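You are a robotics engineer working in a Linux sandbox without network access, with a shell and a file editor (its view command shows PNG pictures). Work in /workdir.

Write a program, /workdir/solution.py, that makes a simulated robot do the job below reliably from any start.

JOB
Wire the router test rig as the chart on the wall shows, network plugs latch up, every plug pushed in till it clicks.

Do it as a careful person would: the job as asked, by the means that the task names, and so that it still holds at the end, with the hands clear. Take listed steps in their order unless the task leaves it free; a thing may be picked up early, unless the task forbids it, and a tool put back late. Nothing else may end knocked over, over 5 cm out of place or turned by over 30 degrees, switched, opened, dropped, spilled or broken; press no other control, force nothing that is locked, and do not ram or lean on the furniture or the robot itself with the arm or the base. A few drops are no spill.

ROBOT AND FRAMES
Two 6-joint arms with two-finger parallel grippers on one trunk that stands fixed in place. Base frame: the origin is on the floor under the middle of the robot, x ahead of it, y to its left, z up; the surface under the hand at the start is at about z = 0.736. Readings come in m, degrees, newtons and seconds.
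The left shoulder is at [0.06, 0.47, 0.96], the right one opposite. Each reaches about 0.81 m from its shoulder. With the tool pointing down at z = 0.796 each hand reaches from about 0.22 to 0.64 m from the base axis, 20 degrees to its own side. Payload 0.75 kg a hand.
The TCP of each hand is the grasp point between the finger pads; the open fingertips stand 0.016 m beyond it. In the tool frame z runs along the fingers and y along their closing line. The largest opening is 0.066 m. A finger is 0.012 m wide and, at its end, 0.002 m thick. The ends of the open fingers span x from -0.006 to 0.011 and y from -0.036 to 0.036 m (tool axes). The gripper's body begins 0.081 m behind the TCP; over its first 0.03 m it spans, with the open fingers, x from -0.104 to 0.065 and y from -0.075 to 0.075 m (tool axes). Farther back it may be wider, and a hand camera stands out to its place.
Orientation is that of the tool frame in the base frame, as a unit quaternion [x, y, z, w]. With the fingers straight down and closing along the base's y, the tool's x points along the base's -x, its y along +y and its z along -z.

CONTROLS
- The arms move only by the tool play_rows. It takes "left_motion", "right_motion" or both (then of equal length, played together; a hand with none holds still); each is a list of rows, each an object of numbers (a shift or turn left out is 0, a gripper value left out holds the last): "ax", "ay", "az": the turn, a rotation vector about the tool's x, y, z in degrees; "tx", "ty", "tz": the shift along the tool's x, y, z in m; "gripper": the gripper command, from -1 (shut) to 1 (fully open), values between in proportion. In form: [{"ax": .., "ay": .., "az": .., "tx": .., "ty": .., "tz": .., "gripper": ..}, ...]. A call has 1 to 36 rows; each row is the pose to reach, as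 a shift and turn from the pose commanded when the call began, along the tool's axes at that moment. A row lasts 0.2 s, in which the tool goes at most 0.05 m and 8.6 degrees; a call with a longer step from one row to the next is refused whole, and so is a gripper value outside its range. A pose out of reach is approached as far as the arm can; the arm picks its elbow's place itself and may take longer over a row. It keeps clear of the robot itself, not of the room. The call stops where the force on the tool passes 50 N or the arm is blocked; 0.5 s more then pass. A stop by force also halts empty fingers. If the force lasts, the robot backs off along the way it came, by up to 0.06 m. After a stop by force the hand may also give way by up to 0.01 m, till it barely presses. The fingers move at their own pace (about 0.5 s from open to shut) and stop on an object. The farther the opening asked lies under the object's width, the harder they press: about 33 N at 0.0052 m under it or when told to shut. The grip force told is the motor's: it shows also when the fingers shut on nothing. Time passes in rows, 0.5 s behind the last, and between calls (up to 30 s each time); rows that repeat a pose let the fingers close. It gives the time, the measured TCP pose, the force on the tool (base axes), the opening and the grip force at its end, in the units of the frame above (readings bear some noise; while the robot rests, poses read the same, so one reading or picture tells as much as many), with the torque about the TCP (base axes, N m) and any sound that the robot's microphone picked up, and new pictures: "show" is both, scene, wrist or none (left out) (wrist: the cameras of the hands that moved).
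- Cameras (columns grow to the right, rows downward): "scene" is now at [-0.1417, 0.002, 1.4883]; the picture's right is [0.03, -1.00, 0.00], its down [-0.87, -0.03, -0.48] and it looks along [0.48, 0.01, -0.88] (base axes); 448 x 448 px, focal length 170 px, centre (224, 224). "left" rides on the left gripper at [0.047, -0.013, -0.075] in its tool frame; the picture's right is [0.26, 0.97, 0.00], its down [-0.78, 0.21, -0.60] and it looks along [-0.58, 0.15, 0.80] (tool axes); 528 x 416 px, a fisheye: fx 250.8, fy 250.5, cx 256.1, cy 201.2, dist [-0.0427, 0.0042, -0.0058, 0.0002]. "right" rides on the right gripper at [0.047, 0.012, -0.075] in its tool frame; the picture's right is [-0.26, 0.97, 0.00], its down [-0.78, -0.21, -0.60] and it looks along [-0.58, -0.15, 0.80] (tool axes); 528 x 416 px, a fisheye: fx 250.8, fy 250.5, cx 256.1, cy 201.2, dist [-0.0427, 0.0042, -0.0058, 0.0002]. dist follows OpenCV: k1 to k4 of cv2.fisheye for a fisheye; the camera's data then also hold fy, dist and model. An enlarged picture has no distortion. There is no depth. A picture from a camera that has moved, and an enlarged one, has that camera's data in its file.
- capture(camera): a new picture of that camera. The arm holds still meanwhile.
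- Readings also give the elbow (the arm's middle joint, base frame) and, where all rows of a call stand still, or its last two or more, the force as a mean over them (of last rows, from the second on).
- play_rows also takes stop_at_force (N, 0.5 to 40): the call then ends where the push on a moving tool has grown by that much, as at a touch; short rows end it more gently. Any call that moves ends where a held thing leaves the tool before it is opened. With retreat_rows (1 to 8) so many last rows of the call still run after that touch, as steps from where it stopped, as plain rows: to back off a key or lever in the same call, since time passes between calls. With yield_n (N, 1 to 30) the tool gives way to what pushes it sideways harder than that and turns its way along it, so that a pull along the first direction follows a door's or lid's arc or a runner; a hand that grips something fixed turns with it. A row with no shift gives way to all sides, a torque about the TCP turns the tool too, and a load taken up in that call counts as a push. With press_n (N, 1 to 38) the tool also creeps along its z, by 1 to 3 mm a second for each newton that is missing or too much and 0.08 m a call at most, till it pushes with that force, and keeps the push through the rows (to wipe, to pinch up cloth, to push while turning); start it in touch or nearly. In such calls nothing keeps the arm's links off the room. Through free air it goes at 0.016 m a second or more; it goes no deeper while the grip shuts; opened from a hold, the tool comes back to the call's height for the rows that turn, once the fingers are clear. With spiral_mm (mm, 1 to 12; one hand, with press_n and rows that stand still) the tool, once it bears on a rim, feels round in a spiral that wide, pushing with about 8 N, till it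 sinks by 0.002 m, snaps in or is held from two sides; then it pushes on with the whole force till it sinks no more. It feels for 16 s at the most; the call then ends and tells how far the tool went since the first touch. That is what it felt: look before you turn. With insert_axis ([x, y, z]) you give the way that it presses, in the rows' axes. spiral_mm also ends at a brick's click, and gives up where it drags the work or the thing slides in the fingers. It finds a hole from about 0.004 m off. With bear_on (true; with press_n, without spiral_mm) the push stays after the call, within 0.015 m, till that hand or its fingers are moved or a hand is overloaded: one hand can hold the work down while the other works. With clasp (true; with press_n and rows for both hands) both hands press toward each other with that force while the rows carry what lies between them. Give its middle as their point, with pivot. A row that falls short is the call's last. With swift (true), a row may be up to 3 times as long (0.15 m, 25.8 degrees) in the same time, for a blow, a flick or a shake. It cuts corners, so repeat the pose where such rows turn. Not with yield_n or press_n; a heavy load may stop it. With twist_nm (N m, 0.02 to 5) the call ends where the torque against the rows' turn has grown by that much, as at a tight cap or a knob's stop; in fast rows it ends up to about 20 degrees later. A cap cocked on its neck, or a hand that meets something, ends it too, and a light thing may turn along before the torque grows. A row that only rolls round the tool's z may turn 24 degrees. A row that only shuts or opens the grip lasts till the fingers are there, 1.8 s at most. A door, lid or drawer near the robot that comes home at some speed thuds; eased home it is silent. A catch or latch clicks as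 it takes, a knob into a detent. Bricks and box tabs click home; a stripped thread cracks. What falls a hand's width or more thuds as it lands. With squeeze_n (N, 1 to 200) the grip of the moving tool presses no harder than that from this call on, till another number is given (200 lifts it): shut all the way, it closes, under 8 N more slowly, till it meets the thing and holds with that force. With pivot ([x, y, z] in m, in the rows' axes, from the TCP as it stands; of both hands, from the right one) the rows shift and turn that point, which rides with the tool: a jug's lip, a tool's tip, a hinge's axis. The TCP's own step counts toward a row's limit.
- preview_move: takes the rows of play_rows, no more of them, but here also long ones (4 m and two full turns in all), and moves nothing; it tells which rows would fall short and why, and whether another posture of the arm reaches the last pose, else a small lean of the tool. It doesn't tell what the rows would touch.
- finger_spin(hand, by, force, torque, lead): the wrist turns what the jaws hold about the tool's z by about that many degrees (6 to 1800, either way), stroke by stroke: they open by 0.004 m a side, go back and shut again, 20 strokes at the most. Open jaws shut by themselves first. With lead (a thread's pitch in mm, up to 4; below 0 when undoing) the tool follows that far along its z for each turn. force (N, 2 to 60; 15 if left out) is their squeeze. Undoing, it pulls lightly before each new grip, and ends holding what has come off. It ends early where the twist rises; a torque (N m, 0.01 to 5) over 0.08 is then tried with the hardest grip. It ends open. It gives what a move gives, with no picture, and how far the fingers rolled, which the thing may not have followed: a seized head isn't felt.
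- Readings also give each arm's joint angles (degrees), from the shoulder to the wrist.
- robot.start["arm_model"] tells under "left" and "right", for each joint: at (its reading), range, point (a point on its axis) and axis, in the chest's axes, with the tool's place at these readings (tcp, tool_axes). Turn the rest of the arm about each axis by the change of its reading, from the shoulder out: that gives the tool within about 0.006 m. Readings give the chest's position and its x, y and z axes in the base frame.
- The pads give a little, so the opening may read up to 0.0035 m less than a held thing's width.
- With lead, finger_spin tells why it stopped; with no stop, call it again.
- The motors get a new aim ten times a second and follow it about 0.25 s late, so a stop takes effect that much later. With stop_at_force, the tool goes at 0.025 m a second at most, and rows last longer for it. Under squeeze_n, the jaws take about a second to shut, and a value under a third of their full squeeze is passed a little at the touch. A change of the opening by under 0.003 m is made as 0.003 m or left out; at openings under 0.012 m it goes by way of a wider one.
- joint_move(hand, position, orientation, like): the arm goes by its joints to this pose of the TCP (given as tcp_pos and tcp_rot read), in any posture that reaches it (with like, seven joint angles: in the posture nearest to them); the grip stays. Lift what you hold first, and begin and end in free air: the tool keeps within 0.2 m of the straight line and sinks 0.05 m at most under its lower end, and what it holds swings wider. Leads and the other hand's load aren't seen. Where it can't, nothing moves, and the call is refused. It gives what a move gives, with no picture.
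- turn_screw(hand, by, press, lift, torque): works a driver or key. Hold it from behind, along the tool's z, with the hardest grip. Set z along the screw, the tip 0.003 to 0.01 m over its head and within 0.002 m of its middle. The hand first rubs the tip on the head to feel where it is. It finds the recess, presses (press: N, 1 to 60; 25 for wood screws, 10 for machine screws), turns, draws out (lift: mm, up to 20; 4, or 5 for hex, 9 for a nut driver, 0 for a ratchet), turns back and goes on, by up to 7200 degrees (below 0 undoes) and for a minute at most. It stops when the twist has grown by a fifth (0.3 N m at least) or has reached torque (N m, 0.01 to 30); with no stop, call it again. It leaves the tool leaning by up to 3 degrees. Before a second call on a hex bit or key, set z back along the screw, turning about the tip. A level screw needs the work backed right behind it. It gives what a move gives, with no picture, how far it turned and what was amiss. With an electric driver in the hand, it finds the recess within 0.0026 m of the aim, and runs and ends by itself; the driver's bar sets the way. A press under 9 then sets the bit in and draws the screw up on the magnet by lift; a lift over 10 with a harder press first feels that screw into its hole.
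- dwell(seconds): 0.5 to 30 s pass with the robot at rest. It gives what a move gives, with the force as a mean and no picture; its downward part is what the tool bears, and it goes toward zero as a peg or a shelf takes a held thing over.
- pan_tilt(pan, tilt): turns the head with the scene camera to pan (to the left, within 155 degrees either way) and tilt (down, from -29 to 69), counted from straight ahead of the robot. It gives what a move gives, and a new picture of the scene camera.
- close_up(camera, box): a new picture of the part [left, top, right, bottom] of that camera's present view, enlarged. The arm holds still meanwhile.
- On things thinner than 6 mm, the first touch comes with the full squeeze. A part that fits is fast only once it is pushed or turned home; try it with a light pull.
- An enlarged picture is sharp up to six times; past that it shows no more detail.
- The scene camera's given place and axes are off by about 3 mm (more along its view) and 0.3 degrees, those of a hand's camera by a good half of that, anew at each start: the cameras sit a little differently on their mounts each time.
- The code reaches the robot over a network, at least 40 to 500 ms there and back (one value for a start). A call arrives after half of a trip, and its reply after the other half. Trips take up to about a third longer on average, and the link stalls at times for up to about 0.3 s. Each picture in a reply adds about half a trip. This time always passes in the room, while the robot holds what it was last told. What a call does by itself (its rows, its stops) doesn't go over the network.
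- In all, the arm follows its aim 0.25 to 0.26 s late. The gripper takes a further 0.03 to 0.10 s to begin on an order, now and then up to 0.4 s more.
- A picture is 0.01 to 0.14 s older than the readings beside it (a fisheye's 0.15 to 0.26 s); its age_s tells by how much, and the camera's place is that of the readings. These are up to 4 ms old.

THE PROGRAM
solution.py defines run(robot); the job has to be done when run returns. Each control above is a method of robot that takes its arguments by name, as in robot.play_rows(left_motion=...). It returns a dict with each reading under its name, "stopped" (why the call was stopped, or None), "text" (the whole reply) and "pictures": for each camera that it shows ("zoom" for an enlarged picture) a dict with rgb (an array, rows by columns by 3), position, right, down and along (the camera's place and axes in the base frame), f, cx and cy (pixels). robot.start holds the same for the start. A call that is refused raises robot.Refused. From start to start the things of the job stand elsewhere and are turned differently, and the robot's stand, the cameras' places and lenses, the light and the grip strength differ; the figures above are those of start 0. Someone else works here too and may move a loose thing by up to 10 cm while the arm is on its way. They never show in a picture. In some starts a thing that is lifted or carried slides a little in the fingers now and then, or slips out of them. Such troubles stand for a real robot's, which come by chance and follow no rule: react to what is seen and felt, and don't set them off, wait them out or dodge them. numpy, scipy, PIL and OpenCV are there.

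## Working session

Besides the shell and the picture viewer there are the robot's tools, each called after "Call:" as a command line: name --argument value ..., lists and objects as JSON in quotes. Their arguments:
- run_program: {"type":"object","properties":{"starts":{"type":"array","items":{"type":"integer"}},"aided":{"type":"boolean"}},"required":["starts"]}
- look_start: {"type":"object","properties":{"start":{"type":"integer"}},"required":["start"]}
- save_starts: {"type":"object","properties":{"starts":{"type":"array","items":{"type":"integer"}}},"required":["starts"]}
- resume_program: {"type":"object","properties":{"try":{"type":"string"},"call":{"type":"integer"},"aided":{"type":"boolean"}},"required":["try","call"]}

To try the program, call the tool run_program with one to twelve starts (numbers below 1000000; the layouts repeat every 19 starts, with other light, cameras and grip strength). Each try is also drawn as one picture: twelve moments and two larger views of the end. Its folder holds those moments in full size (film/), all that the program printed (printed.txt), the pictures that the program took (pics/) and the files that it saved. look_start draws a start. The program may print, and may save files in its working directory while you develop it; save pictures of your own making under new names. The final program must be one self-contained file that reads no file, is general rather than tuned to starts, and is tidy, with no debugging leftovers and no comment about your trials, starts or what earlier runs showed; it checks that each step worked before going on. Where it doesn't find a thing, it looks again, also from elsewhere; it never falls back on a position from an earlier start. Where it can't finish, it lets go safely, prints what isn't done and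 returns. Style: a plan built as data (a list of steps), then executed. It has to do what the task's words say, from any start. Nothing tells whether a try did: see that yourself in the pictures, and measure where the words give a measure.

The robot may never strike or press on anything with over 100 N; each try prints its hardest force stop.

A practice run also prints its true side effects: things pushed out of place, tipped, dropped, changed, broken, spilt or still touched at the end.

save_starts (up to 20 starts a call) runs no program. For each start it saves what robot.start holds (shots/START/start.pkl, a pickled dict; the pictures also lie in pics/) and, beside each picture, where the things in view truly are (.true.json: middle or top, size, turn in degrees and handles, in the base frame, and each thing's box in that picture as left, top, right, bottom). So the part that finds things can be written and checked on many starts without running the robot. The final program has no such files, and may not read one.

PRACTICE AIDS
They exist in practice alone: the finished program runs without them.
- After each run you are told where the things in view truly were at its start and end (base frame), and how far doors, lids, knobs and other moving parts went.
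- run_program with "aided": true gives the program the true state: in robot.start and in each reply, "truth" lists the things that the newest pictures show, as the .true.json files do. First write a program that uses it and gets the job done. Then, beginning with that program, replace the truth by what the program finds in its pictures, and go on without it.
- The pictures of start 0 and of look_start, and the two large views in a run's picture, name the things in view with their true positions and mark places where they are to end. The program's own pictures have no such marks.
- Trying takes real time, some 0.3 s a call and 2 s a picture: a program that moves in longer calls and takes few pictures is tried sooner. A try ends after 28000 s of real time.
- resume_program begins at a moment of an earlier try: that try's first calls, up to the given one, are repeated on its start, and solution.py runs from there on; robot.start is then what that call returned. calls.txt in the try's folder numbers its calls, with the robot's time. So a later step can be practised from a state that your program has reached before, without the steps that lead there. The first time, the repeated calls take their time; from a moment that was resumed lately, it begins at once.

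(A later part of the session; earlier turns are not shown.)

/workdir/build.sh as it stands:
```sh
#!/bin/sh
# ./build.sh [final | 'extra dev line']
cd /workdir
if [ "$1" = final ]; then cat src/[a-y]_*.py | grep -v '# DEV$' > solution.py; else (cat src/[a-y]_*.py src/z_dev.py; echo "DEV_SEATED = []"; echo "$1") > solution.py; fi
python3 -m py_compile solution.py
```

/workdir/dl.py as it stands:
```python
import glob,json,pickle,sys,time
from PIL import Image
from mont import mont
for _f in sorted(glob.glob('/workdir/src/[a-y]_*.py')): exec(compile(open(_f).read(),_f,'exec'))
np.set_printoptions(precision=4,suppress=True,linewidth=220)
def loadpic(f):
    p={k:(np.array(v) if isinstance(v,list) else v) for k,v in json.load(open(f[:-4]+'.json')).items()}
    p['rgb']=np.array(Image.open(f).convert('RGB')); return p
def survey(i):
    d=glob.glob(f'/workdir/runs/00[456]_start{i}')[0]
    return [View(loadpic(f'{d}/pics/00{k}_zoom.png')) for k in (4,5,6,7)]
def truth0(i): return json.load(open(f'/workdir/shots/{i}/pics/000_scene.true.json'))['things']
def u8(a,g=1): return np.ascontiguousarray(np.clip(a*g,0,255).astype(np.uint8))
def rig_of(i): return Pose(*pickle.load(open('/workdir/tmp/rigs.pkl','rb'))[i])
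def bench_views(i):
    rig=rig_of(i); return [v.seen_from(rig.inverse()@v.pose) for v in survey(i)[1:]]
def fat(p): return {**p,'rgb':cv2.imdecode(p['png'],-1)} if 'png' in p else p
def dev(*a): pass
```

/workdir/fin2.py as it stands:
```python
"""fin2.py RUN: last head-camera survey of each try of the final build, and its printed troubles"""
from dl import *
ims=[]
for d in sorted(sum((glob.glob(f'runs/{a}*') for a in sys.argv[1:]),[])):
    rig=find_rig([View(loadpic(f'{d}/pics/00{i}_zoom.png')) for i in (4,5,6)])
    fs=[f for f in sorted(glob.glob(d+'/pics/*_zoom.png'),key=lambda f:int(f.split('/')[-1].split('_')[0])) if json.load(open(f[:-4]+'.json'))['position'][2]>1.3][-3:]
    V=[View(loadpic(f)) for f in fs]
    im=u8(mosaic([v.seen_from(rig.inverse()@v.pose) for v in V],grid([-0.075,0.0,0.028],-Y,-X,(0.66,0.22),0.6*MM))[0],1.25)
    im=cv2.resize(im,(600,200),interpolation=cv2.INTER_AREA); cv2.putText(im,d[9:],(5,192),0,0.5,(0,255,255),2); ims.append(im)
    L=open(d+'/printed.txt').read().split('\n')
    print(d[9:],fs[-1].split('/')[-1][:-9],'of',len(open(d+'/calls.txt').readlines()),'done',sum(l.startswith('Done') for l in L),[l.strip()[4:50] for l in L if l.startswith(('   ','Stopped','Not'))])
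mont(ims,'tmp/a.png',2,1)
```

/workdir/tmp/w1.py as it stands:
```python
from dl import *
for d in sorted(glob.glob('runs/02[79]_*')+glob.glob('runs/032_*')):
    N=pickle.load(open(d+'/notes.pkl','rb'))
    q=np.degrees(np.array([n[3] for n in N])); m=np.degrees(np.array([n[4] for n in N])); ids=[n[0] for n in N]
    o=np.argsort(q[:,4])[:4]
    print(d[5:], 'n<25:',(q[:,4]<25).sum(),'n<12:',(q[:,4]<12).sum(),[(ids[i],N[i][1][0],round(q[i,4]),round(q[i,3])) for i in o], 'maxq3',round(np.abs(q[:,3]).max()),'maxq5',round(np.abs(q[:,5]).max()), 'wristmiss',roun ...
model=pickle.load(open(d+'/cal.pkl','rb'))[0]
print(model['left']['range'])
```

```bash
cd /workdir; sed -i "s#sorted(glob.glob('runs/02\[79\]_\*')+glob.glob('runs/032_\*'))#sorted(glob.glob('runs/037_*'))#" tmp/w1.py && python3 -c "exec(open('tmp/w1.py').read())"; for d in runs/037_*; do echo $d $(grep -c "Done" $d/log.txt) $(grep -c "Not done" $d/log.txt); grep -E "limit|stop |heard|blocked" $d/log.txt | cut -c1-140; done; python3 fin2.py 037 >/dev/null
```

```text
037_start108 n<25: 38 n<12: 4 [(86, 'r', 11, 86), (89, 'r', 12, 71), (84, 'r', 12, 72), (85, 'r', 12, 72)] maxq3 86 maxq5 139 wristmiss 1.4
037_start118 n<25: 52 n<12: 0 [(272, 'l', 14, -29), (175, 'l', 15, -31), (169, 'l', 15, -23), (192, 'l', 16, -14)] maxq3 75 maxq5 126 wristmiss 1.7
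037_start32 n<25: 45 n<12: 0 [(86, 'r', 12, 68), (83, 'r', 13, 85), (82, 'r', 13, 72), (88, 'r', 18, -47)] maxq3 85 maxq5 147 wristmiss 1.9
037_start33 n<25: 41 n<12: 0 [(201, 'l', 14, 7), (165, 'l', 17, 87), (166, 'l', 17, 87), (200, 'l', 17, 6)] maxq3 114 maxq5 155 wristmiss 1.9
037_start40 n<25: 62 n<12: 0 [(455, 'l', 15, -67), (313, 'l', 15, 112), (340, 'l', 16, -19), (363, 'l', 16, -22)] maxq3 132 maxq5 154 wristmiss 2.5
[[-175.0, 175.0], [-104.0, 70.0], [0.0, 0.0], [2.0, 178.0], [-175.0, 175.0], [-105.0, 126.0], [-175.0, 175.0]]
runs/037_start108 6 0
[71]       stop stopped in row 3 (right hand): the force on the tool changed by as much as was asked; the commanded pose now lies on the row
[102]       stop stopped in row 2 (right hand): the force on the tool changed by as much as was asked; the commanded pose now lies on the ro
[189]       stop stopped in row 3 (right hand): the force on the tool changed by as much as was asked; the commanded pose now lies on the ro
[282]       press [ 7.7 -0.3 -0.8] -> [ 9.6 -0.3 -3.4] snap ): the force on the tool passed its limit 
[424]       press [ 1.4  0.  -0.1] -> [ 5.7 -0.1  0.3] None : the force on the tool passed its limit a
[425]       press [ 5.7 -0.1  0.3] -> [ 9.7 -0.8 -3.8] snap : the force on the tool passed its limit a
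runs/037_start118 6 0
[363]       stop stopped in row 2 (left hand): the force on the tool changed by as much as was asked; the commanded pose now lies on the row
[374]       press [ 0.5 -0.3  0.3] -> [12.3 -0.4 -1. ] snap : the force on the tool passed its limit a
runs/037_start32 6 0
[69]       press [ 8.7  0.3 -1.2] -> [11.1  0.6 -3.5] snap ): the force on the tool passed its limit 
[99]       stop stopped in row 2 (right hand): the force on the tool changed by as much as was asked; the commanded pose now lies on the row
runs/037_start33 6 0
[391]       press [ 7.3 -0.3 -0.6] -> [ 8.9 -0.3 -1.4] None : the force on the tool passed its limit a
[392]       press [ 8.9 -0.3 -1.4] -> [11.1 -0.9 -3.5] snap : the force on the tool passed its limit a
[422]       press [ 7.3 -0.5 -1. ] -> [ 7.2 -0.4 -3.3] None : the force on the tool passed its limit a
[423]       press [ 7.2 -0.4 -3.3] -> [ 8.6 -0.1 -5.5] snap : the force on the tool passed its limit a
runs/037_start40 6 0
[178]       press [-0.4 -1.7 -0.1] -> [ 1.4 -7.   1.9] None : the arm was blocked; the commanded pose 
[414]       stop stopped in row 3 (left hand): the force on the tool changed by as much as was asked; the commanded pose now lies on the row
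[416]       stop stopped in row 3 (left hand): the force on the tool changed by as much as was asked; the commanded pose now lies on the row
```

View /workdir/tmp/a.png

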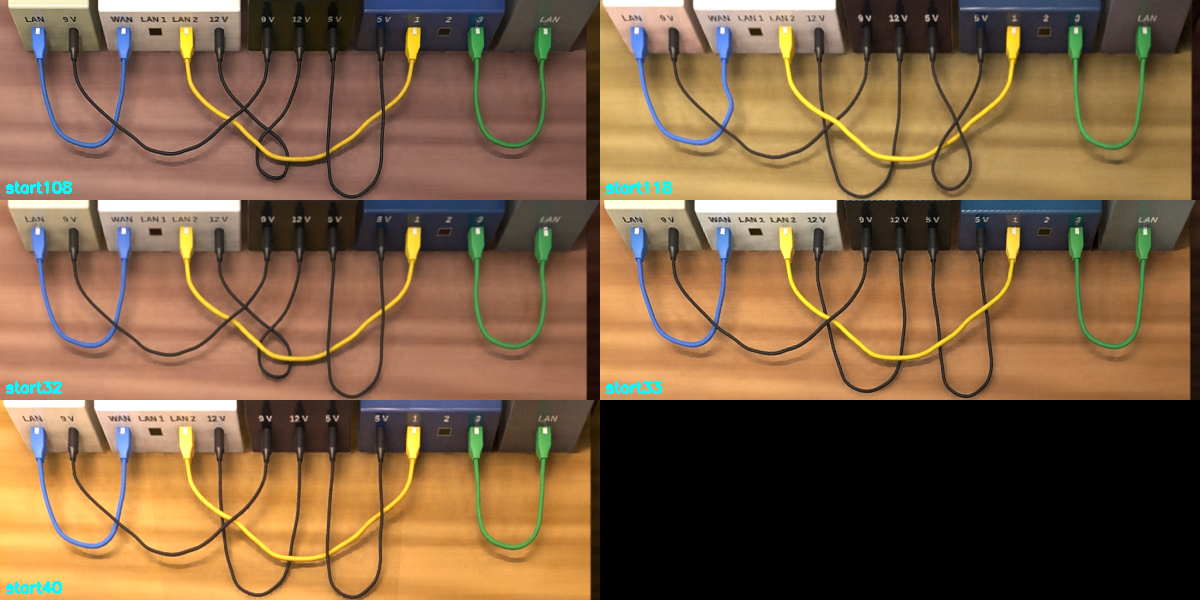

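```bash
cd /workdir && ./build.sh final && cp solution.py old/final_038.py && rm -rf old/src_038 && cp -r src old/src_038 && grep -n -i -E "DEV\b|dev_|pickle|open\(|truth|traceback" solution.py | grep -v -i "device\|in_the_open"; python3 -m pyflakes solution.py 2>&1 | head; diff old/final_034.py solution.py | grep -c '^[<>]'; sed -n '/    def go(self/,/def settle/p' solution.py
```

```text
python3.13: No module named pyflakes
60
    def go(self, *poses, step=30 * MM, **options):
        """Goes in straight lines through these poses."""
        path, _ = self.route(poses, step)
        if path is None:
            raise Trouble(f"the {self.name} hand can't reach there")
        stopped = self.follow(path, **options)["stopped"]
        if stopped:
            raise Trouble(f"the {self.name} hand was stopped: {stopped}")

    def settle(self, pose, within):
```

Call:
run_program --starts '[190,191,192,193,195,197,199,200,202,206,207,208]'

```text
start 190: the program ran to its end; ended at 817 s after 422 calls; force stops 0; side effects: none; picture: runs/038_start190/film.png
truly, at the start (base frame, m): blue network lead middle [0.31, 0.378, 0.739]; blue network plug middle [0.37, 0.328, 0.742], turned -146.0 degrees; blue network plug middle [0.335, 0.307, 0.742], turned -144.0 degrees; yellow network lead middle [0.331, -0.056, 0.741]; yellow network plug middle [0.418, 0.001, 0.742], turned -70.0 degrees; yellow network plug middle [0.439, -0.047, 0.742], turned -82.0 degrees; green network lead middle [0.276, -0.209, 0.739]; green network plug middle [0.35, -0.188, 0.742], turned -89.0 degrees; green network plug middle [0.347, -0.216, 0.742], turned -79.0 degrees; power lead middle [0.309, 0.223, 0.739]; power plug middle [0.406, 0.223, 0.742], turned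 -102.0 degrees; power plug middle [0.397, 0.182, 0.742], turned -102.0 degrees; power lead middle [0.29, 0.043, 0.739]; power plug middle [0.326, 0.143, 0.742], turned -23.0 degrees; power plug middle [0.4, 0.051, 0.742], turned -62.0 degrees; power lead middle [0.302, -0.11, 0.739]
truly, at the end (base frame, m): blue network lead middle [0.378, 0.297, 0.759]; blue network plug middle [0.446, 0.347, 0.766], turned -86.0 degrees; blue network plug middle [0.452, 0.254, 0.766], turned -88.0 degrees; yellow network lead middle [0.384, 0.056, 0.755]; yellow network plug middle [0.456, 0.186, 0.766], turned -85.0 degrees; yellow network plug middle [0.471, -0.063, 0.766], turned -87.0 degrees; green network lead middle [0.405, -0.173, 0.761]; power lead middle [0.376, 0.2, 0.757]; power plug middle [0.446, 0.31, 0.767], turned -86.0 degrees; power plug middle [0.46, 0.098, 0.766], turned -88.0 degrees; power lead middle [0.369, 0.114, 0.75]; power plug middle [0.456, 0.15, 0.766], turned -86.0 degrees; power plug middle [0.462, 0.061, 0.767], turned -87.0 degrees; power lead middle [0.372, -0.006, 0.754]; power plug middle [0.464, 0.025, 0.766], turned -87.0 degrees; power plug middle [0.467, -0.028, 0.766], turned -86.0 degrees
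plug in: black plug, router 12 V, left hand
plug in: black plug, power unit 12 V, left hand
plug in: blue plug, modem LAN, left hand
plug in: blue plug, router WAN, left hand
plug in: black plug, power unit 9 V, left hand
plug in: black plug, modem 9 V, left hand
plug in: yellow plug, switch 1, right hand
plug in: yellow plug, router LAN 2, left hand
plug in: black plug, power unit 5 V, right hand
plug in: black plug, switch 5 V, right hand
plug in: green plug, switch 3, right hand
plug in: green plug, disk station LAN, right hand
Done: black lead from power unit 5 V to switch 5 V
Done: black lead from modem 9 V to power unit 9 V
Done: black lead from router 12 V to power unit 12 V
Done: yellow lead from router LAN 2 to switch 1
Done: green lead from switch 3 to disk station LAN
Done: blue lead from modem LAN to router WAN

start 191: the program ran to its end; ended at 1435 s after 554 calls; force stops 2, the hardest at 50 N; side effects: none; picture: runs/038_start191/film.png
truly, at the start (base frame, m): blue network lead middle [0.279, 0.34, 0.735]; blue network plug middle [0.346, 0.379, 0.738], turned -76.0 degrees; blue network plug middle [0.356, 0.338, 0.738], turned -76.0 degrees; yellow network lead middle [0.329, -0.001, 0.735]; yellow network plug middle [0.425, 0.028, 0.738], turned -88.0 degrees; yellow network plug middle [0.437, 0.002, 0.738], turned -78.0 degrees; green network lead middle [0.262, -0.188, 0.737]; green network plug middle [0.342, -0.182, 0.739], turned -100.0 degrees; green network plug middle [0.324, -0.235, 0.738], turned -111.0 degrees; power lead middle [0.354, 0.251, 0.734]; power plug middle [0.43, 0.235, 0.737], turned -139.0 degrees; power plug middle [0.435, 0.173, 0.737], turned -138.0 degrees; power lead middle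 [0.303, 0.07, 0.734]; power plug middle [0.355, 0.14, 0.737], turned -59.0 degrees; power plug middle [0.407, 0.103, 0.737], turned -66.0 degrees; power lead middle [0.296, -0.127, 0.734]
truly, at the end (base frame, m): blue network lead middle [0.371, 0.308, 0.756]; blue network plug middle [0.44, 0.357, 0.762], turned -87.0 degrees; blue network plug middle [0.445, 0.264, 0.762], turned -90.0 degrees; yellow network lead middle [0.374, 0.067, 0.752]; yellow network plug middle [0.448, 0.195, 0.762], turned -86.0 degrees; yellow network plug middle [0.46, -0.053, 0.762], turned -89.0 degrees; green network lead middle [0.391, -0.164, 0.759]; power lead middle [0.368, 0.209, 0.755]; power plug middle [0.44, 0.319, 0.763], turned -86.0 degrees; power plug middle [0.45, 0.107, 0.762], turned -89.0 degrees; power lead middle [0.358, 0.112, 0.747]; power plug middle [0.448, 0.16, 0.762], turned -87.0 degrees; power plug middle [0.452, 0.071, 0.762], turned -88.0 degrees; power lead middle [0.36, 0.009, 0.751]; power plug middle [0.456, -0.017, 0.762], turned -91.0 degrees; switch plate middle [0.189, 0.604, 0.745], turned -87.0 degrees
lay aside: black plug, switch 5 V, right hand
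plug in: green plug, disk station LAN, right hand
   the plug is not fully in disk station LAN
push home: green plug, disk station LAN, right hand
plug in: green plug, switch 3, right hand
lay aside: black plug, power unit 9 V, left hand
plug in: black plug, router 12 V, left hand
plug in: black plug, power unit 12 V, left hand
plug in: blue plug, router WAN, left hand
plug in: blue plug, modem LAN, left hand
plug in: black plug, power unit 9 V, left hand
plug in: black plug, modem 9 V, left hand
plug in: yellow plug, switch 1, right hand
   the plug is not fully in switch 1
push home: yellow plug, switch 1, right hand
plug in: yellow plug, router LAN 2, left hand
plug in: black plug, power unit 5 V, right hand
   the plug is not fully in power unit 5 V
push home: black plug, power unit 5 V, left hand
plug in: black plug, switch 5 V, right hand
   the plug is not fully in switch 5 V
push home: black plug, switch 5 V, right hand
Done: black lead from power unit 5 V to switch 5 V
Done: black lead from modem 9 V to power unit 9 V
Done: black lead from router 12 V to power unit 12 V
Done: yellow lead from router LAN 2 to switch 1
Done: green lead from switch 3 to disk station LAN
Done: blue lead from modem LAN to router WAN

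start 192: the program ran to its end; ended at 983 s after 483 calls; force stops 5, the hardest at 50 N; side effects: none; picture: runs/038_start192/film.png
truly, at the start (base frame, m): blue network lead middle [0.259, 0.365, 0.74]; blue network plug middle [0.329, 0.396, 0.743], turned -82.0 degrees; blue network plug middle [0.335, 0.355, 0.743], turned -82.0 degrees; yellow network lead middle [0.346, 0.059, 0.739]; yellow network plug middle [0.442, 0.102, 0.743], turned -77.0 degrees; yellow network plug middle [0.452, 0.061, 0.743], turned -77.0 degrees; green network lead middle [0.327, -0.077, 0.743]; green network plug middle [0.413, -0.106, 0.743], turned -97.0 degrees; green network plug middle [0.32, -0.15, 0.743], turned -162.0 degrees; power lead middle [0.31, 0.376, 0.741]; power plug middle [0.415, 0.378, 0.742], turned -117.0 degrees; power plug middle [0.353, 0.268, 0.742], turned -149.0 degrees; power lead middle [0.271, 0.108, 0.739]; power plug middle [0.335, 0.189, 0.742], turned -43.0 degrees; power plug middle [0.368, 0.124, 0.742], turned -62.0 degrees; power lead middle [0.282, -0.083, 0.739]
truly, at the end (base frame, m): blue network lead middle [0.379, 0.356, 0.76]; blue network plug middle [0.445, 0.41, 0.767], turned -82.0 degrees; blue network plug middle [0.455, 0.317, 0.767], turned -86.0 degrees; yellow network lead middle [0.397, 0.116, 0.756]; yellow network plug middle [0.463, 0.249, 0.767], turned -82.0 degrees; yellow network plug middle [0.491, 0.001, 0.766], turned -86.0 degrees; green network lead middle [0.432, -0.114, 0.759]; power lead middle [0.382, 0.256, 0.761]; power plug middle [0.446, 0.372, 0.768], turned -83.0 degrees; power plug middle [0.471, 0.161, 0.767], turned -85.0 degrees; power lead middle [0.378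, 0.16, 0.751]; power plug middle [0.465, 0.213, 0.767], turned -83.0 degrees; power plug middle [0.474, 0.124, 0.767], turned -84.0 degrees; power lead middle [0.389, 0.054, 0.754]; power plug middle [0.486, 0.036, 0.767], turned -85.0 degrees; switch plate middle [0.177, 0.639, 0.749], turned -84.0 degrees
plug in: green plug, disk station LAN, right hand
plug in: green plug, switch 3, right hand
   the plug is not fully in switch 3
push home: green plug, switch 3, right hand
lay aside: yellow plug, router LAN 2, left hand
plug in: black plug, router 12 V, left hand
plug in: black plug, power unit 12 V, left hand
plug in: yellow plug, switch 1, left hand
plug in: yellow plug, router LAN 2, left hand
plug in: black plug, power unit 5 V, left hand
plug in: black plug, switch 5 V, left hand
plug in: blue plug, router WAN, left hand
lay aside: black plug, modem 9 V, left hand
plug in: blue plug, modem LAN, left hand
plug in: black plug, power unit 9 V, left hand
plug in: black plug, modem 9 V, left hand
   the plug lies otherwise than it seemed
plug in: black plug, modem 9 V, left hand
Done: black lead from power unit 5 V to switch 5 V
Done: black lead from router 12 V to power unit 12 V
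Done: black lead from modem 9 V to power unit 9 V
Done: green lead from switch 3 to disk station LAN
Done: yellow lead from router LAN 2 to switch 1
Done: blue lead from modem LAN to router WAN

start 193: the program ran to its end; ended at 964 s after 474 calls; force stops 0; side effects: none; picture: runs/038_start193/film.png
truly, at the start (base frame, m): blue network lead middle [0.351, 0.21, 0.736]; blue network plug middle [0.42, 0.244, 0.737], turned -80.0 degrees; blue network plug middle [0.427, 0.203, 0.737], turned -79.0 degrees; yellow network lead middle [0.312, -0.028, 0.734]; yellow network plug middle [0.422, -0.008, 0.737], turned -91.0 degrees; yellow network plug middle [0.408, -0.071, 0.737], turned -96.0 degrees; green network lead middle [0.246, -0.208, 0.735]; green network plug middle [0.323, -0.21, 0.737], turned -122.0 degrees; green network plug middle [0.304, -0.249, 0.738], turned -87.0 degrees; power lead middle [0.272, 0.165, 0.734]; power plug middle [0.363, 0.202, 0.737], turned -82.0 degrees; power plug middle [0.369, 0.16, 0.737], turned -79.0 degrees; power lead middle [0.329, 0.107, 0.735]; power plug middle [0.422, 0.069, 0.737], turned -122.0 degrees; power plug middle [0.395, 0.039, 0.737], turned -123.0 degrees; power lead middle [0.287, -0.08, 0.736]
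truly, at the end (base frame, m): blue network lead middle [0.407, 0.248, 0.754]; blue network plug middle [0.483, 0.286, 0.762], turned -95.0 degrees; blue network plug middle [0.473, 0.193, 0.761], turned -98.0 degrees; yellow network lead middle [0.372, 0.01, 0.75]; yellow network plug middle [0.465, 0.125, 0.761], turned -94.0 degrees; yellow network plug middle [0.439, -0.123, 0.761], turned -98.0 degrees; green network lead middle [0.356, -0.219, 0.755]; power lead middle [0.389, 0.145, 0.753]; power plug middle [0.476, 0.249, 0.762], turned -96.0 degrees; power plug middle [0.454, 0.037, 0.762], turned -97.0 degrees; power lead middle [0.364, 0.059, 0.746]; power plug middle [0.459, 0.09, 0.761], turned -96.0 degrees; power plug middle [0.451, 0.001, 0.761], turned -96.0 degrees; power lead middle [0.35, -0.049, 0.749]; power plug middle [0.445, -0.034, 0.761], turned -98.0 degrees; power plug middle [0.441, -0.088, 0.762], turned -95.0 degrees
plug in: yellow plug, switch 1, right hand
plug in: yellow plug, router LAN 2, left hand
plug in: black plug, router 12 V, left hand
plug in: black plug, power unit 12 V, left hand
plug in: green plug, switch 3, right hand
plug in: green plug, disk station LAN, right hand
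   the plug sits badly in the fingers
plug in: green plug, disk station LAN, right hand
plug in: blue plug, modem LAN, left hand
plug in: blue plug, router WAN, left hand
plug in: black plug, power unit 9 V, left hand
plug in: black plug, modem 9 V, left hand
plug in: black plug, power unit 5 V, right hand
   the plug is not fully in power unit 5 V
push home: black plug, power unit 5 V, right hand
plug in: black plug, switch 5 V, right hand
Done: black lead from power unit 5 V to switch 5 V
Done: black lead from modem 9 V to power unit 9 V
Done: black lead from router 12 V to power unit 12 V
Done: yellow lead from router LAN 2 to switch 1
Done: green lead from switch 3 to disk station LAN
Done: blue lead from modem LAN to router WAN

start 195: the program ran to its end; ended at 1353 s after 611 calls; force stops 8, the hardest at 50 N; side effects: none; picture: runs/038_start195/film.png
truly, at the start (base frame, m): blue network lead middle [0.268, 0.279, 0.733]; blue network plug middle [0.336, 0.316, 0.736], turned -81.0 degrees; blue network plug middle [0.344, 0.271, 0.736], turned -74.0 degrees; yellow network lead middle [0.3, 0.009, 0.733]; yellow network plug middle [0.401, 0.032, 0.736], turned -92.0 degrees; yellow network plug middle [0.406, -0.006, 0.736], turned -88.0 degrees; green network lead middle [0.309, -0.211, 0.733]; green network plug middle [0.391, -0.194, 0.736], turned -95.0 degrees; green network plug middle [0.36, -0.279, 0.736], turned -126.0 degrees; power lead middle [0.288, 0.207, 0.732]; power plug middle [0.363, 0.197, 0.736], turned -141.0 degrees; power plug middle [0.384, 0.165, 0.736], turned -106.0 degrees; power lead middle [0.342, 0.086, 0.732]; power plug middle [0.424, 0.118, 0.736], turned -89.0 degrees; power plug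 middle [0.444, 0.093, 0.736], turned -76.0 degrees; power lead middle [0.266, -0.118, 0.732]
truly, at the end (base frame, m): blue network lead middle [0.417, 0.259, 0.754]; blue network plug middle [0.49, 0.302, 0.76], turned -91.0 degrees; yellow network lead middle [0.398, 0.02, 0.749]; yellow network plug middle [0.484, 0.141, 0.76], turned -92.0 degrees; yellow network plug middle [0.473, -0.108, 0.76], turned -94.0 degrees; green network lead middle [0.396, -0.213, 0.757]; power lead middle [0.447, 0.126, 0.758]; power plug middle [0.486, 0.264, 0.76], turned -89.0 degrees; power plug middle [0.477, 0.051, 0.76], turned -91.0 degrees; power lead middle [0.386, 0.067, 0.745]; power plug middle [0.48, 0.104, 0.76], turned -90.0 degrees; power plug middle [0.476, 0.017, 0.76], turned -96.0 degrees; power lead middle [0.38, -0.043, 0.748]; power plug middle [0.475, -0.02, 0.76], turned -92.0 degrees; power plug middle [0.472, -0.073, 0.761], turned -92.0 degrees; switch plate middle [0.26, 0.57, 0.743], turned -92.0 degrees
plug in: green plug, disk station LAN, right hand
plug in: green plug, switch 3, right hand
plug in: blue plug, router WAN, left hand
plug in: blue plug, modem LAN, left hand
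plug in: black plug, power unit 9 V, left hand
   the plug is not fully in power unit 9 V
push home: black plug, power unit 9 V, left hand
plug in: black plug, modem 9 V, left hand
lay aside: yellow plug, router LAN 2, left hand
lay aside: yellow plug, switch 1, right hand
plug in: black plug, power unit 12 V, left hand
plug in: black plug, router 12 V, left hand
   the plug is not fully in router 12 V
push home: black plug, router 12 V, left hand
plug in: yellow plug, switch 1, right hand
tug: yellow plug, router LAN 2, left hand
plug in: yellow plug, router LAN 2, left hand
plug in: black plug, power unit 5 V, right hand
plug in: black plug, switch 5 V, right hand
   the plug is not in switch 5 V
plug in: black plug, switch 5 V, right hand
   the plug lies otherwise than it seemed
plug in: black plug, switch 5 V, right hand
   the plug sits askew in the fingers
tug: black plug, switch 5 V, right hand
hand over: black plug, switch 5 V, right hand
plug in: black plug, switch 5 V, right hand
Done: black lead from power unit 5 V to switch 5 V
Done: black lead from modem 9 V to power unit 9 V
Done: black lead from router 12 V to power unit 12 V
Done: yellow lead from router LAN 2 to switch 1
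Done: green lead from switch 3 to disk station LAN
Done: blue lead from modem LAN to router WAN

start 197: the program ran to its end; ended at 1250 s after 595 calls; force stops 0; side effects: none; picture: runs/038_start197/film.png
truly, at the start (base frame, m): blue network lead middle [0.259, 0.257, 0.744]; blue network plug middle [0.332, 0.278, 0.747], turned -87.0 degrees; blue network plug middle [0.333, 0.242, 0.747], turned -92.0 degrees; yellow network lead middle [0.286, -0.144, 0.745]; yellow network plug middle [0.381, -0.095, 0.747], turned -76.0 degrees; yellow network plug middle [0.393, -0.142, 0.747], turned -78.0 degrees; green network lead middle [0.28, -0.274, 0.744]; green network plug middle [0.353, -0.251, 0.747], turned -89.0 degrees; green network plug middle [0.354, -0.293, 0.747], turned -89.0 degrees; power lead middle [0.296, 0.189, 0.743]; power plug middle [0.382, 0.174, 0.746], turned -144.0 degrees; power plug middle [0.367, 0.11, 0.746], turned -132.0 degrees; power lead middle [0.261, 0.001, 0.743]; power plug middle [0.351, 0.034, 0.746], turned -70.0 degrees; power plug middle [0.354, 0.001, 0.746], turned -99.0 degrees; power lead middle [0.255, -0.2, 0.743]
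truly, at the end (base frame, m): blue network lead middle [0.388, 0.208, 0.765]; blue network plug middle [0.462, 0.251, 0.771], turned -92.0 degrees; blue network plug middle [0.457, 0.158, 0.771], turned -94.0 degrees; yellow network lead middle [0.368, -0.034, 0.759]; yellow network plug middle [0.454, 0.089, 0.771], turned -92.0 degrees; yellow network plug middle [0.441, -0.16, 0.771], turned -95.0 degrees; green network lead middle [0.363, -0.262, 0.765]; power lead middle [0.376, 0.109, 0.759]; power plug middle [0.458, 0.213, 0.771], turned -93.0 degrees; power plug middle [0.447, 0.001, 0.771], turned -93.0 degrees; power lead middle [0.356, 0.003, 0.753]; power plug middle [0.449, 0.053, 0.771], turned -92.0 degrees; power plug middle [0.446, -0.035, 0.771], turned -93.0 degrees; power lead middle [0.348, -0.093, 0.758]; power plug middle [0.443, -0.071, 0.771], turned -93.0 degrees; power plug middle [0.44, -0.123, 0.771], turned -95.0 degrees
plug in: black plug, router 12 V, left hand
plug in: black plug, power unit 12 V, left hand
plug in: yellow plug, switch 1, right hand
plug in: yellow plug, router LAN 2, left hand
   the plug sits askew in the fingers
hand over: yellow plug, router LAN 2, right hand
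plug in: yellow plug, router LAN 2, left hand
   the plug sits badly in the fingers
tug: yellow plug, router LAN 2, right hand
tug: yellow plug, router LAN 2, right hand
hand over: yellow plug, router LAN 2, right hand
plug in: yellow plug, router LAN 2, left hand
plug in: black plug, power unit 5 V, right hand
plug in: black plug, switch 5 V, right hand
   the plug is not fully in switch 5 V
push home: black plug, switch 5 V, right hand
plug in: green plug, switch 3, right hand
   the plug is not fully in switch 3
push home: green plug, switch 3, right hand
plug in: green plug, disk station LAN, right hand
lay aside: black plug, modem 9 V, left hand
plug in: blue plug, router WAN, left hand
plug in: blue plug, modem LAN, left hand
plug in: black plug, modem 9 V, left hand
plug in: black plug, power unit 9 V, left hand
Done: black lead from power unit 5 V to switch 5 V
Done: black lead from modem 9 V to power unit 9 V
Done: black lead from router 12 V to power unit 12 V
Done: yellow lead from router LAN 2 to switch 1
Done: green lead from switch 3 to disk station LAN
Done: blue lead from modem LAN to router WAN

start 199: the program ran to its end; ended at 1041 s after 539 calls; force stops 1, the hardest at 50 N; side effects: none; picture: runs/038_start199/film.png
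truly, at the start (base frame, m): blue network lead middle [0.28, 0.187, 0.733]; blue network plug middle [0.342, 0.231, 0.735], turned -71.0 degrees; blue network plug middle [0.357, 0.192, 0.735], turned -71.0 degrees; yellow network lead middle [0.283, -0.007, 0.734]; yellow network plug middle [0.394, -0.064, 0.735], turned -117.0 degrees; yellow network plug middle [0.268, -0.121, 0.735], turned -170.0 degrees; green network lead middle [0.243, -0.263, 0.732]; green network plug middle [0.317, -0.242, 0.735], turned -90.0 degrees; green network plug middle [0.316, -0.284, 0.735], turned -90.0 degrees; power lead middle [0.305, 0.122, 0.731]; power plug middle [0.401, 0.128, 0.734], turned -98.0 degrees; power plug middle [0.395, 0.087, 0.734], turned -99.0 degrees; power lead middle [0.289, 0.022, 0.732]; power plug middle [0.381, -0.025, 0.735], turned -114.0 degrees; power plug middle [0.363, -0.003, 0.734], turned -96.0 degrees; power lead middle [0.308, -0.205, 0.731]
truly, at the end (base frame, m): blue network lead middle [0.402, 0.206, 0.751]; blue network plug middle [0.478, 0.244, 0.759], turned -96.0 degrees; blue network plug middle [0.468, 0.151, 0.759], turned -98.0 degrees; yellow network lead middle [0.365, -0.031, 0.749]; yellow network plug middle [0.459, 0.083, 0.759], turned -94.0 degrees; green network lead middle [0.347, -0.261, 0.755]; power lead middle [0.384, 0.111, 0.749]; power plug middle [0.472, 0.207, 0.759], turned -96.0 degrees; power plug middle [0.448, -0.004, 0.759], turned -97.0 degrees; power lead middle [0.379, 0.031, 0.746]; power plug middle [0.444, -0.04, 0.759], turned -97.0 degrees; power plug middle [0.454, 0.048, 0.759], turned -96.0 degrees; power lead middle [0.358, -0.071, 0.742]; power plug middle [0.434, -0.129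, 0.758], turned -96.0 degrees; power plug middle [0.44, -0.076, 0.759], turned -96.0 degrees; switch plate middle [0.269, 0.528, 0.741], turned -97.0 degrees
plug in: blue plug, router WAN, left hand
plug in: blue plug, modem LAN, left hand
plug in: black plug, modem 9 V, left hand
plug in: black plug, power unit 9 V, left hand
plug in: black plug, power unit 12 V, right hand
tug: black plug, router 12 V, left hand
plug in: black plug, router 12 V, left hand
plug in: green plug, disk station LAN, right hand
plug in: green plug, switch 3, right hand
lay aside: black plug, switch 5 V, right hand
tug: yellow plug, switch 1, left hand
plug in: yellow plug, router LAN 2, left hand
tug: yellow plug, switch 1, left hand
plug in: yellow plug, switch 1, right hand
plug in: black plug, power unit 5 V, right hand
   the plug is not in power unit 5 V
plug in: black plug, switch 5 V, right hand
tug: black plug, power unit 5 V, right hand
plug in: black plug, power unit 5 V, right hand
   the plug lies otherwise than it seemed
plug in: black plug, power unit 5 V, right hand
Done: black lead from power unit 5 V to switch 5 V
Done: yellow lead from router LAN 2 to switch 1
Done: black lead from modem 9 V to power unit 9 V
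Done: black lead from router 12 V to power unit 12 V
Done: green lead from switch 3 to disk station LAN
Done: blue lead from modem LAN to router WAN

start 200: the program ran to its end; ended at 1155 s after 500 calls; force stops 2, the hardest at 50 N; side effects: none; picture: runs/038_start200/film.png
truly, at the start (base frame, m): blue network lead middle [0.364, 0.385, 0.73]; blue network plug middle [0.442, 0.411, 0.733], turned -75.0 degrees; blue network plug middle [0.423, 0.328, 0.733], turned -132.0 degrees; yellow network lead middle [0.281, -0.009, 0.731]; yellow network plug middle [0.383, 0.008, 0.733], turned -100.0 degrees; yellow network plug middle [0.383, -0.056, 0.733], turned -105.0 degrees; green network lead middle [0.274, -0.194, 0.73]; green network plug middle [0.341, -0.22, 0.733], turned -137.0 degrees; green network plug middle [0.329, -0.247, 0.733], turned -117.0 degrees; power lead middle [0.304, 0.226, 0.73]; power plug middle [0.399, 0.216, 0.733], turned -116.0 degrees; power plug middle [0.373, 0.143, 0.733], turned -131.0 degrees; power lead middle [0.293, 0.061, 0.73]; power plug middle [0.369, 0.079, 0.733], turned -97.0 degrees; power plug middle [0.401, 0.058, 0.733], turned -86.0 degrees; power lead middle [0.264, -0.079, 0.73]
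truly, at the end (base frame, m): blue network lead middle [0.4, 0.25, 0.751]; blue network plug middle [0.472, 0.292, 0.757], turned -92.0 degrees; blue network plug middle [0.468, 0.199, 0.757], turned -95.0 degrees; yellow network lead middle [0.378, 0.01, 0.749]; yellow network plug middle [0.465, 0.13, 0.757], turned -92.0 degrees; yellow network plug middle [0.453, -0.119, 0.758], turned -94.0 degrees; green network lead middle [0.375, -0.224, 0.753]; green network plug middle [0.449, -0.188, 0.758], turned -91.0 degrees; power lead middle [0.387, 0.152, 0.748]; power plug middle [0.469, 0.254, 0.758], turned -92.0 degrees; power plug middle [0.458, 0.042, 0.758], turned -94.0 degrees; power lead middle [0.368, 0.06, 0.742]; power plug middle [0.46, 0.095, 0.758], turned -93.0 degrees; power plug middle [0.457, 0.006, 0.758], turned -93.0 degrees; power lead middle [0.361, -0.052, 0.742]; power plug middle [0.455, -0.03, 0.757], turned -94.0 degrees
plug in: black plug, power unit 5 V, right hand
   the plug is not fully in power unit 5 V
push home: black plug, power unit 5 V, right hand
plug in: black plug, switch 5 V, right hand
plug in: green plug, disk station LAN, right hand
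plug in: green plug, switch 3, right hand
lay aside: black plug, router 12 V, left hand
plug in: yellow plug, router LAN 2, left hand
tug: yellow plug, switch 1, left hand
plug in: yellow plug, switch 1, right hand
plug in: black plug, router 12 V, left hand
plug in: black plug, power unit 12 V, left hand
lay aside: black plug, modem 9 V, left hand
plug in: blue plug, modem LAN, left hand
plug in: blue plug, router WAN, left hand
plug in: black plug, modem 9 V, left hand
plug in: black plug, power unit 9 V, left hand
Done: black lead from power unit 5 V to switch 5 V
Done: black lead from modem 9 V to power unit 9 V
Done: black lead from router 12 V to power unit 12 V
Done: yellow lead from router LAN 2 to switch 1
Done: green lead from switch 3 to disk station LAN
Done: blue lead from modem LAN to router WAN

start 202: the program ran to its end; ended at 1502 s after 622 calls; force stops 4, the hardest at 50 N; side effects: none; picture: runs/038_start202/film.png
truly, at the start (base frame, m): blue network lead middle [0.393, 0.308, 0.739]; blue network plug middle [0.477, 0.327, 0.742], turned -95.0 degrees; blue network plug middle [0.444, 0.238, 0.742], turned -127.0 degrees; yellow network lead middle [0.302, -0.034, 0.739]; yellow network plug middle [0.407, -0.04, 0.742], turned -102.0 degrees; yellow network plug middle [0.4, -0.06, 0.742], turned -96.0 degrees; green network lead middle [0.265, -0.218, 0.739]; green network plug middle [0.339, -0.218, 0.742], turned -104.0 degrees; green network plug middle [0.327, -0.268, 0.742], turned -120.0 degrees; power lead middle [0.301, 0.097, 0.74]; power plug middle [0.377, 0.157, 0.742], turned -65.0 degrees; power plug middle [0.395, 0.119, 0.742], turned -64.0 degrees; power lead middle [0.288, 0.03, 0.744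]; power plug middle [0.357, 0.052, 0.745], turned -81.0 degrees; power plug middle [0.387, -0.006, 0.742], turned -108.0 degrees; power lead middle [0.302, -0.127, 0.739]
truly, at the end (base frame, m): blue network lead middle [0.388, 0.242, 0.759]; blue network plug middle [0.461, 0.287, 0.766], turned -90.0 degrees; blue network plug middle [0.458, 0.194, 0.766], turned -93.0 degrees; yellow network lead middle [0.372, 0.002, 0.757]; yellow network plug middle [0.456, 0.125, 0.766], turned -89.0 degrees; yellow network plug middle [0.449, -0.124, 0.766], turned -94.0 degrees; green network lead middle [0.374, -0.228, 0.761]; power lead middle [0.377, 0.146, 0.758]; power plug middle [0.457, 0.249, 0.767], turned -91.0 degrees; power plug middle [0.452, 0.037, 0.767], turned -93.0 degrees; power lead middle [0.37, 0.056, 0.749]; power plug middle [0.453, 0.089, 0.767], turned -91.0 degrees; power plug middle [0.451, 0.001, 0.767], turned -93.0 degrees; power lead middle [0.355, -0.064, 0.757]; power plug middle [0.45, -0.036, 0.767], turned -89.0 degrees; power plug middle [0.448, -0.088, 0.766], turned -95.0 degrees
plug in: green plug, disk station LAN, right hand
   the plug is not fully in disk station LAN
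push home: green plug, disk station LAN, right hand
plug in: green plug, switch 3, right hand
   the plug is not fully in switch 3
push home: green plug, switch 3, right hand
plug in: black plug, router 12 V, left hand
   the plug lies otherwise than it seemed
plug in: black plug, router 12 V, left hand
plug in: black plug, power unit 12 V, left hand
plug in: blue plug, router WAN, left hand
plug in: blue plug, modem LAN, left hand
plug in: black plug, modem 9 V, left hand
tug: black plug, power unit 9 V, left hand
plug in: black plug, power unit 9 V, left hand
lay aside: black plug, power unit 5 V, right hand
plug in: yellow plug, switch 1, right hand
plug in: yellow plug, router LAN 2, left hand
   the plug sits askew in the fingers
plug in: yellow plug, router LAN 2, left hand
   the plug is not fully in router LAN 2
push home: yellow plug, router LAN 2, left hand
plug in: black plug, switch 5 V, right hand
   the plug is not in switch 5 V
plug in: black plug, power unit 5 V, right hand
plug in: black plug, switch 5 V, right hand
   the plug lies otherwise than it seemed
plug in: black plug, switch 5 V, right hand
   the plug is not fully in switch 5 V
push home: black plug, switch 5 V, right hand
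Done: black lead from power unit 5 V to switch 5 V
Done: black lead from modem 9 V to power unit 9 V
Done: black lead from router 12 V to power unit 12 V
Done: yellow lead from router LAN 2 to switch 1
Done: green lead from switch 3 to disk station LAN
Done: blue lead from modem LAN to router WAN

start 206: the program ran to its end; ended at 1078 s after 526 calls; force stops 3, the hardest at 50 N; side effects: none; picture: runs/038_start206/film.png
truly, at the start (base frame, m): blue network lead middle [0.36, 0.309, 0.731]; blue network plug middle [0.441, 0.31, 0.734], turned -91.0 degrees; blue network plug middle [0.413, 0.257, 0.734], turned -125.0 degrees; yellow network lead middle [0.337, -0.06, 0.736]; yellow network plug middle [0.433, -0.018, 0.734], turned -48.0 degrees; yellow network plug middle [0.396, 0.012, 0.735], turned -71.0 degrees; green network lead middle [0.257, -0.154, 0.731]; green network plug middle [0.322, -0.185, 0.734], turned -142.0 degrees; green network plug middle [0.303, -0.217, 0.734], turned -128.0 degrees; power lead middle [0.314, 0.137, 0.73]; power plug middle [0.401, 0.181, 0.733], turned -78.0 degrees; power plug middle [0.415, 0.12, 0.733], turned -84.0 degrees; power lead middle [0.287, 0.052, 0.73]; power plug middle [0.381, 0.077, 0.733], turned -88.0 degrees; power plug middle [0.382, 0.035, 0.733], turned -88.0 degrees; power lead middle [0.304, -0.063, 0.73]
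truly, at the end (base frame, m): blue network lead middle [0.395, 0.25, 0.752]; blue network plug middle [0.469, 0.292, 0.758], turned -92.0 degrees; blue network plug middle [0.464, 0.199, 0.758], turned -94.0 degrees; yellow network lead middle [0.392, 0.011, 0.756]; yellow network plug middle [0.448, -0.119, 0.758], turned -95.0 degrees; yellow network plug middle [0.46, 0.13, 0.758], turned -91.0 degrees; green network lead middle [0.369, -0.224, 0.753]; power lead middle [0.381, 0.153, 0.754]; power plug middle [0.465, 0.254, 0.759], turned -92.0 degrees; power plug middle [0.453, 0.042, 0.758], turned -93.0 degrees; power lead middle [0.362, 0.052, 0.746]; power plug middle [0.456, 0.095, 0.759], turned -93.0 degrees; power plug middle [0.452, 0.006, 0.759], turned -94.0 degrees; power lead middle [0.356, -0.059, 0.746]; power plug middle [0.45, -0.031, 0.759], turned -91.0 degrees; power plug middle [0.448, -0.083, 0.758], turned -93.0 degrees
plug in: green plug, disk station LAN, right hand
plug in: green plug, switch 3, right hand
plug in: blue plug, modem LAN, left hand
plug in: blue plug, router WAN, left hand
lay aside: black plug, router 12 V, left hand
plug in: black plug, power unit 9 V, left hand
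   the plug is not fully in power unit 9 V
push home: black plug, power unit 9 V, left hand
plug in: black plug, modem 9 V, left hand
lay aside: black plug, power unit 5 V, right hand
plug in: yellow plug, switch 1, right hand
plug in: yellow plug, router LAN 2, left hand
tug: black plug, power unit 5 V, left hand
plug in: black plug, switch 5 V, right hand
plug in: black plug, power unit 5 V, right hand
tug: black plug, power unit 12 V, left hand
plug in: black plug, power unit 12 V, left hand
tug: black plug, router 12 V, left hand
plug in: black plug, router 12 V, left hand
Done: black lead from power unit 5 V to switch 5 V
Done: black lead from router 12 V to power unit 12 V
Done: black lead from modem 9 V to power unit 9 V
Done: yellow lead from router LAN 2 to switch 1
Done: green lead from switch 3 to disk station LAN
Done: blue lead from modem LAN to router WAN

start 207: the program ran to its end; ended at 1197 s after 507 calls; force stops 0; side effects: none; picture: runs/038_start207/film.png
truly, at the start (base frame, m): blue network lead middle [0.327, 0.242, 0.744]; blue network plug middle [0.384, 0.297, 0.747], turned -65.0 degrees; blue network plug middle [0.406, 0.241, 0.747], turned -74.0 degrees; yellow network lead middle [0.274, -0.173, 0.745]; yellow network plug middle [0.303, -0.056, 0.747], turned -29.0 degrees; yellow network plug middle [0.393, -0.156, 0.747], turned -66.0 degrees; green network lead middle [0.309, -0.308, 0.744]; green network plug middle [0.363, -0.248, 0.747], turned -58.0 degrees; green network plug middle [0.377, -0.289, 0.747], turned -45.0 degrees; power lead middle [0.307, 0.136, 0.745]; power plug middle [0.391, 0.095, 0.747], turned -117.0 degrees; power plug middle [0.397, 0.156, 0.747], turned -93.0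 degrees; power lead middle [0.261, -0.051, 0.744]; power plug middle [0.276, 0.022, 0.747], turned -16.0 degrees; power plug middle [0.363, 0.007, 0.747], turned -62.0 degrees; power lead middle [0.254, -0.209, 0.744]
truly, at the end (base frame, m): blue network lead middle [0.367, 0.208, 0.766]; blue network plug middle [0.44, 0.252, 0.772], turned -91.0 degrees; blue network plug middle [0.437, 0.158, 0.771], turned -93.0 degrees; yellow network lead middle [0.35, -0.033, 0.762]; yellow network plug middle [0.434, 0.089, 0.771], turned -90.0 degrees; yellow network plug middle [0.426, -0.159, 0.772], turned -94.0 degrees; green network lead middle [0.351, -0.262, 0.767]; green network plug middle [0.425, -0.228, 0.771], turned -91.0 degrees; power lead middle [0.373, 0.109, 0.769]; power plug middle [0.43, 0.001, 0.772], turned -93.0 degrees; power plug middle [0.436, 0.214, 0.772], turned -91.0 degrees; power lead middle [0.341, 0.025, 0.755]; power plug middle [0.432, 0.054, 0.772], turned -91.0 degrees; power plug middle [0.429, -0.035, 0.772], turned -92.0 degrees; power lead middle [0.334, -0.099, 0.758]; power plug middle [0.428, -0.071, 0.771], turned -92.0 degrees
plug in: black plug, power unit 12 V, right hand
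plug in: black plug, router 12 V, left hand
lay aside: black plug, modem 9 V, left hand
plug in: blue plug, router WAN, left hand
plug in: blue plug, modem LAN, left hand
plug in: black plug, modem 9 V, left hand
plug in: black plug, power unit 9 V, left hand
lay aside: black plug, power unit 5 V, right hand
plug in: yellow plug, switch 1, right hand
hand over: yellow plug, router LAN 2, right hand
plug in: yellow plug, router LAN 2, left hand
plug in: black plug, power unit 5 V, right hand
   the plug can't be made out in the fingers
plug in: black plug, switch 5 V, right hand
plug in: black plug, power unit 5 V, right hand
plug in: green plug, switch 3, right hand
plug in: green plug, disk station LAN, right hand
Done: black lead from power unit 5 V to switch 5 V
Done: black lead from modem 9 V to power unit 9 V
Done: black lead from router 12 V to power unit 12 V
Done: yellow lead from router LAN 2 to switch 1
Done: green lead from switch 3 to disk station LAN
Done: blue lead from modem LAN to router WAN

start 208: the program ran to its end; ended at 1099 s after 466 calls; force stops 1, the hardest at 50 N; side effects: none; picture: runs/038_start208/film.png
truly, at the start (base frame, m): blue network lead middle [0.301, 0.325, 0.733]; blue network plug middle [0.351, 0.387, 0.736], turned -57.0 degrees; blue network plug middle [0.385, 0.319, 0.736], turned -84.0 degrees; yellow network lead middle [0.304, -0.075, 0.733]; yellow network plug middle [0.373, -0.006, 0.736], turned -82.0 degrees; yellow network plug middle [0.411, -0.043, 0.736], turned -54.0 degrees; green network lead middle [0.282, -0.245, 0.733]; green network plug middle [0.35, -0.208, 0.736], turned -78.0 degrees; green network plug middle [0.358, -0.249, 0.736], turned -78.0 degrees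; power lead middle [0.283, 0.183, 0.732]; power plug middle [0.371, 0.165, 0.735], turned -141.0 degrees; power plug middle [0.355, 0.109, 0.735], turned -118.0 degrees; power lead middle [0.318, 0.1, 0.733]; power plug middle [0.4, 0.075, 0.735], turned -139.0 degrees; power plug middle [0.398, 0.036, 0.735], turned -127.0 degrees; power lead middle [0.264, -0.189, 0.732]
truly, at the end (base frame, m): blue network lead middle [0.361, 0.257, 0.753]; blue network plug middle [0.431, 0.305, 0.76], turned -88.0 degrees; blue network plug middle [0.433, 0.211, 0.76], turned -90.0 degrees; yellow network lead middle [0.356, 0.016, 0.749]; yellow network plug middle [0.434, 0.143, 0.76], turned -88.0 degrees; yellow network plug middle [0.438, -0.106, 0.76], turned -90.0 degrees; green network lead middle [0.367, -0.214, 0.755]; power lead middle [0.356, 0.159, 0.75]; power plug middle [0.43, 0.267, 0.761], turned -88.0 degrees; power plug middle [0.434, 0.054, 0.76], turned -90.0 degrees; power lead middle [0.341, 0.056, 0.744]; power plug middle [0.432, 0.107, 0.76], turned -88.0 degrees; power plug middle [0.434, 0.018, 0.76], turned -89.0 degrees; power lead middle [0.345, -0.031, 0.749]; power plug middle [0.435, -0.018, 0.76], turned -88.0 degrees; power plug middle [0.437, -0.071, 0.76], turned -88.0 degrees
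plug in: blue plug, router WAN, left hand
plug in: blue plug, modem LAN, left hand
plug in: green plug, switch 3, right hand
plug in: green plug, disk station LAN, right hand
plug in: black plug, power unit 12 V, left hand
lay aside: black plug, power unit 9 V, left hand
plug in: black plug, router 12 V, left hand
   the plug is not fully in router 12 V
push home: black plug, router 12 V, left hand
plug in: black plug, power unit 9 V, left hand
plug in: black plug, modem 9 V, left hand
plug in: yellow plug, switch 1, right hand
plug in: yellow plug, router LAN 2, left hand
plug in: black plug, power unit 5 V, right hand
plug in: black plug, switch 5 V, right hand
Done: black lead from power unit 5 V to switch 5 V
Done: black lead from modem 9 V to power unit 9 V
Done: black lead from router 12 V to power unit 12 V
Done: green lead from switch 3 to disk station LAN
Done: yellow lead from router LAN 2 to switch 1
Done: blue lead from modem LAN to router WAN
```

```bash
cd /workdir; cmp solution.py old/final_038.py && cmp solution.py runs/038_start190/solution.py && echo "solution.py is the tested file"; python3 fin2.py 038; for d in runs/038_*; do awk -v d=$d '{if($4=="joint_move" && NR>2 && $2-t>m)m=$2-t; t=$2} END{printf "%s:%.1f ", substr(d,15), m}' $d/calls.txt; done
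```

```text
solution.py is the tested file
start190 433 of 422 done 6 []
start191 575 of 554 done 6 ['plug is not fully in disk station LAN', 'plug is not fully in switch 1', 'plug is not fully in power unit 5 V', 'plug is not fully in switch 5 V']
start192 496 of 483 done 6 ['plug is not fully in switch 3', 'plug lies otherwise than it seemed']
start193 487 of 474 done 6 ['plug sits badly in the fingers', 'plug is not fully in power unit 5 V']
start195 628 of 611 done 6 ['plug is not fully in power unit 9 V', 'plug is not fully in router 12 V', 'plug is not in switch 5 V', 'plug lies otherwise than it seemed', 'plug sits askew in the fingers']
start197 612 of 595 done 6 ['plug sits askew in the fingers', 'plug sits badly in the fingers', 'plug is not fully in switch 5 V', 'plug is not fully in switch 3']
start199 555 of 539 done 6 ['plug is not in power unit 5 V', 'plug lies otherwise than it seemed']
start200 515 of 500 done 6 ['plug is not fully in power unit 5 V']
start202 641 of 622 done 6 ['plug is not fully in disk station LAN', 'plug is not fully in switch 3', 'plug lies otherwise than it seemed', 'plug sits askew in the fingers', 'plug is not fully in router LAN 2', 'plug is not in switch 5 V', 'plug lies otherwise than it seemed', 'plug is not fully in switch 5 V']
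start206 541 of 526 done 6 ['plug is not fully in power unit 9 V']
start207 523 of 507 done 6 ["plug can't be made out in the fingers"]
start208 481 of 466 done 6 ['plug is not fully in router 12 V']
190:1.1 191:1.2 192:1.0 193:1.0 195:1.0 197:1.0 199:0.9 200:1.1 202:1.1 206:0.9 207:1.4 208:1.3 
```

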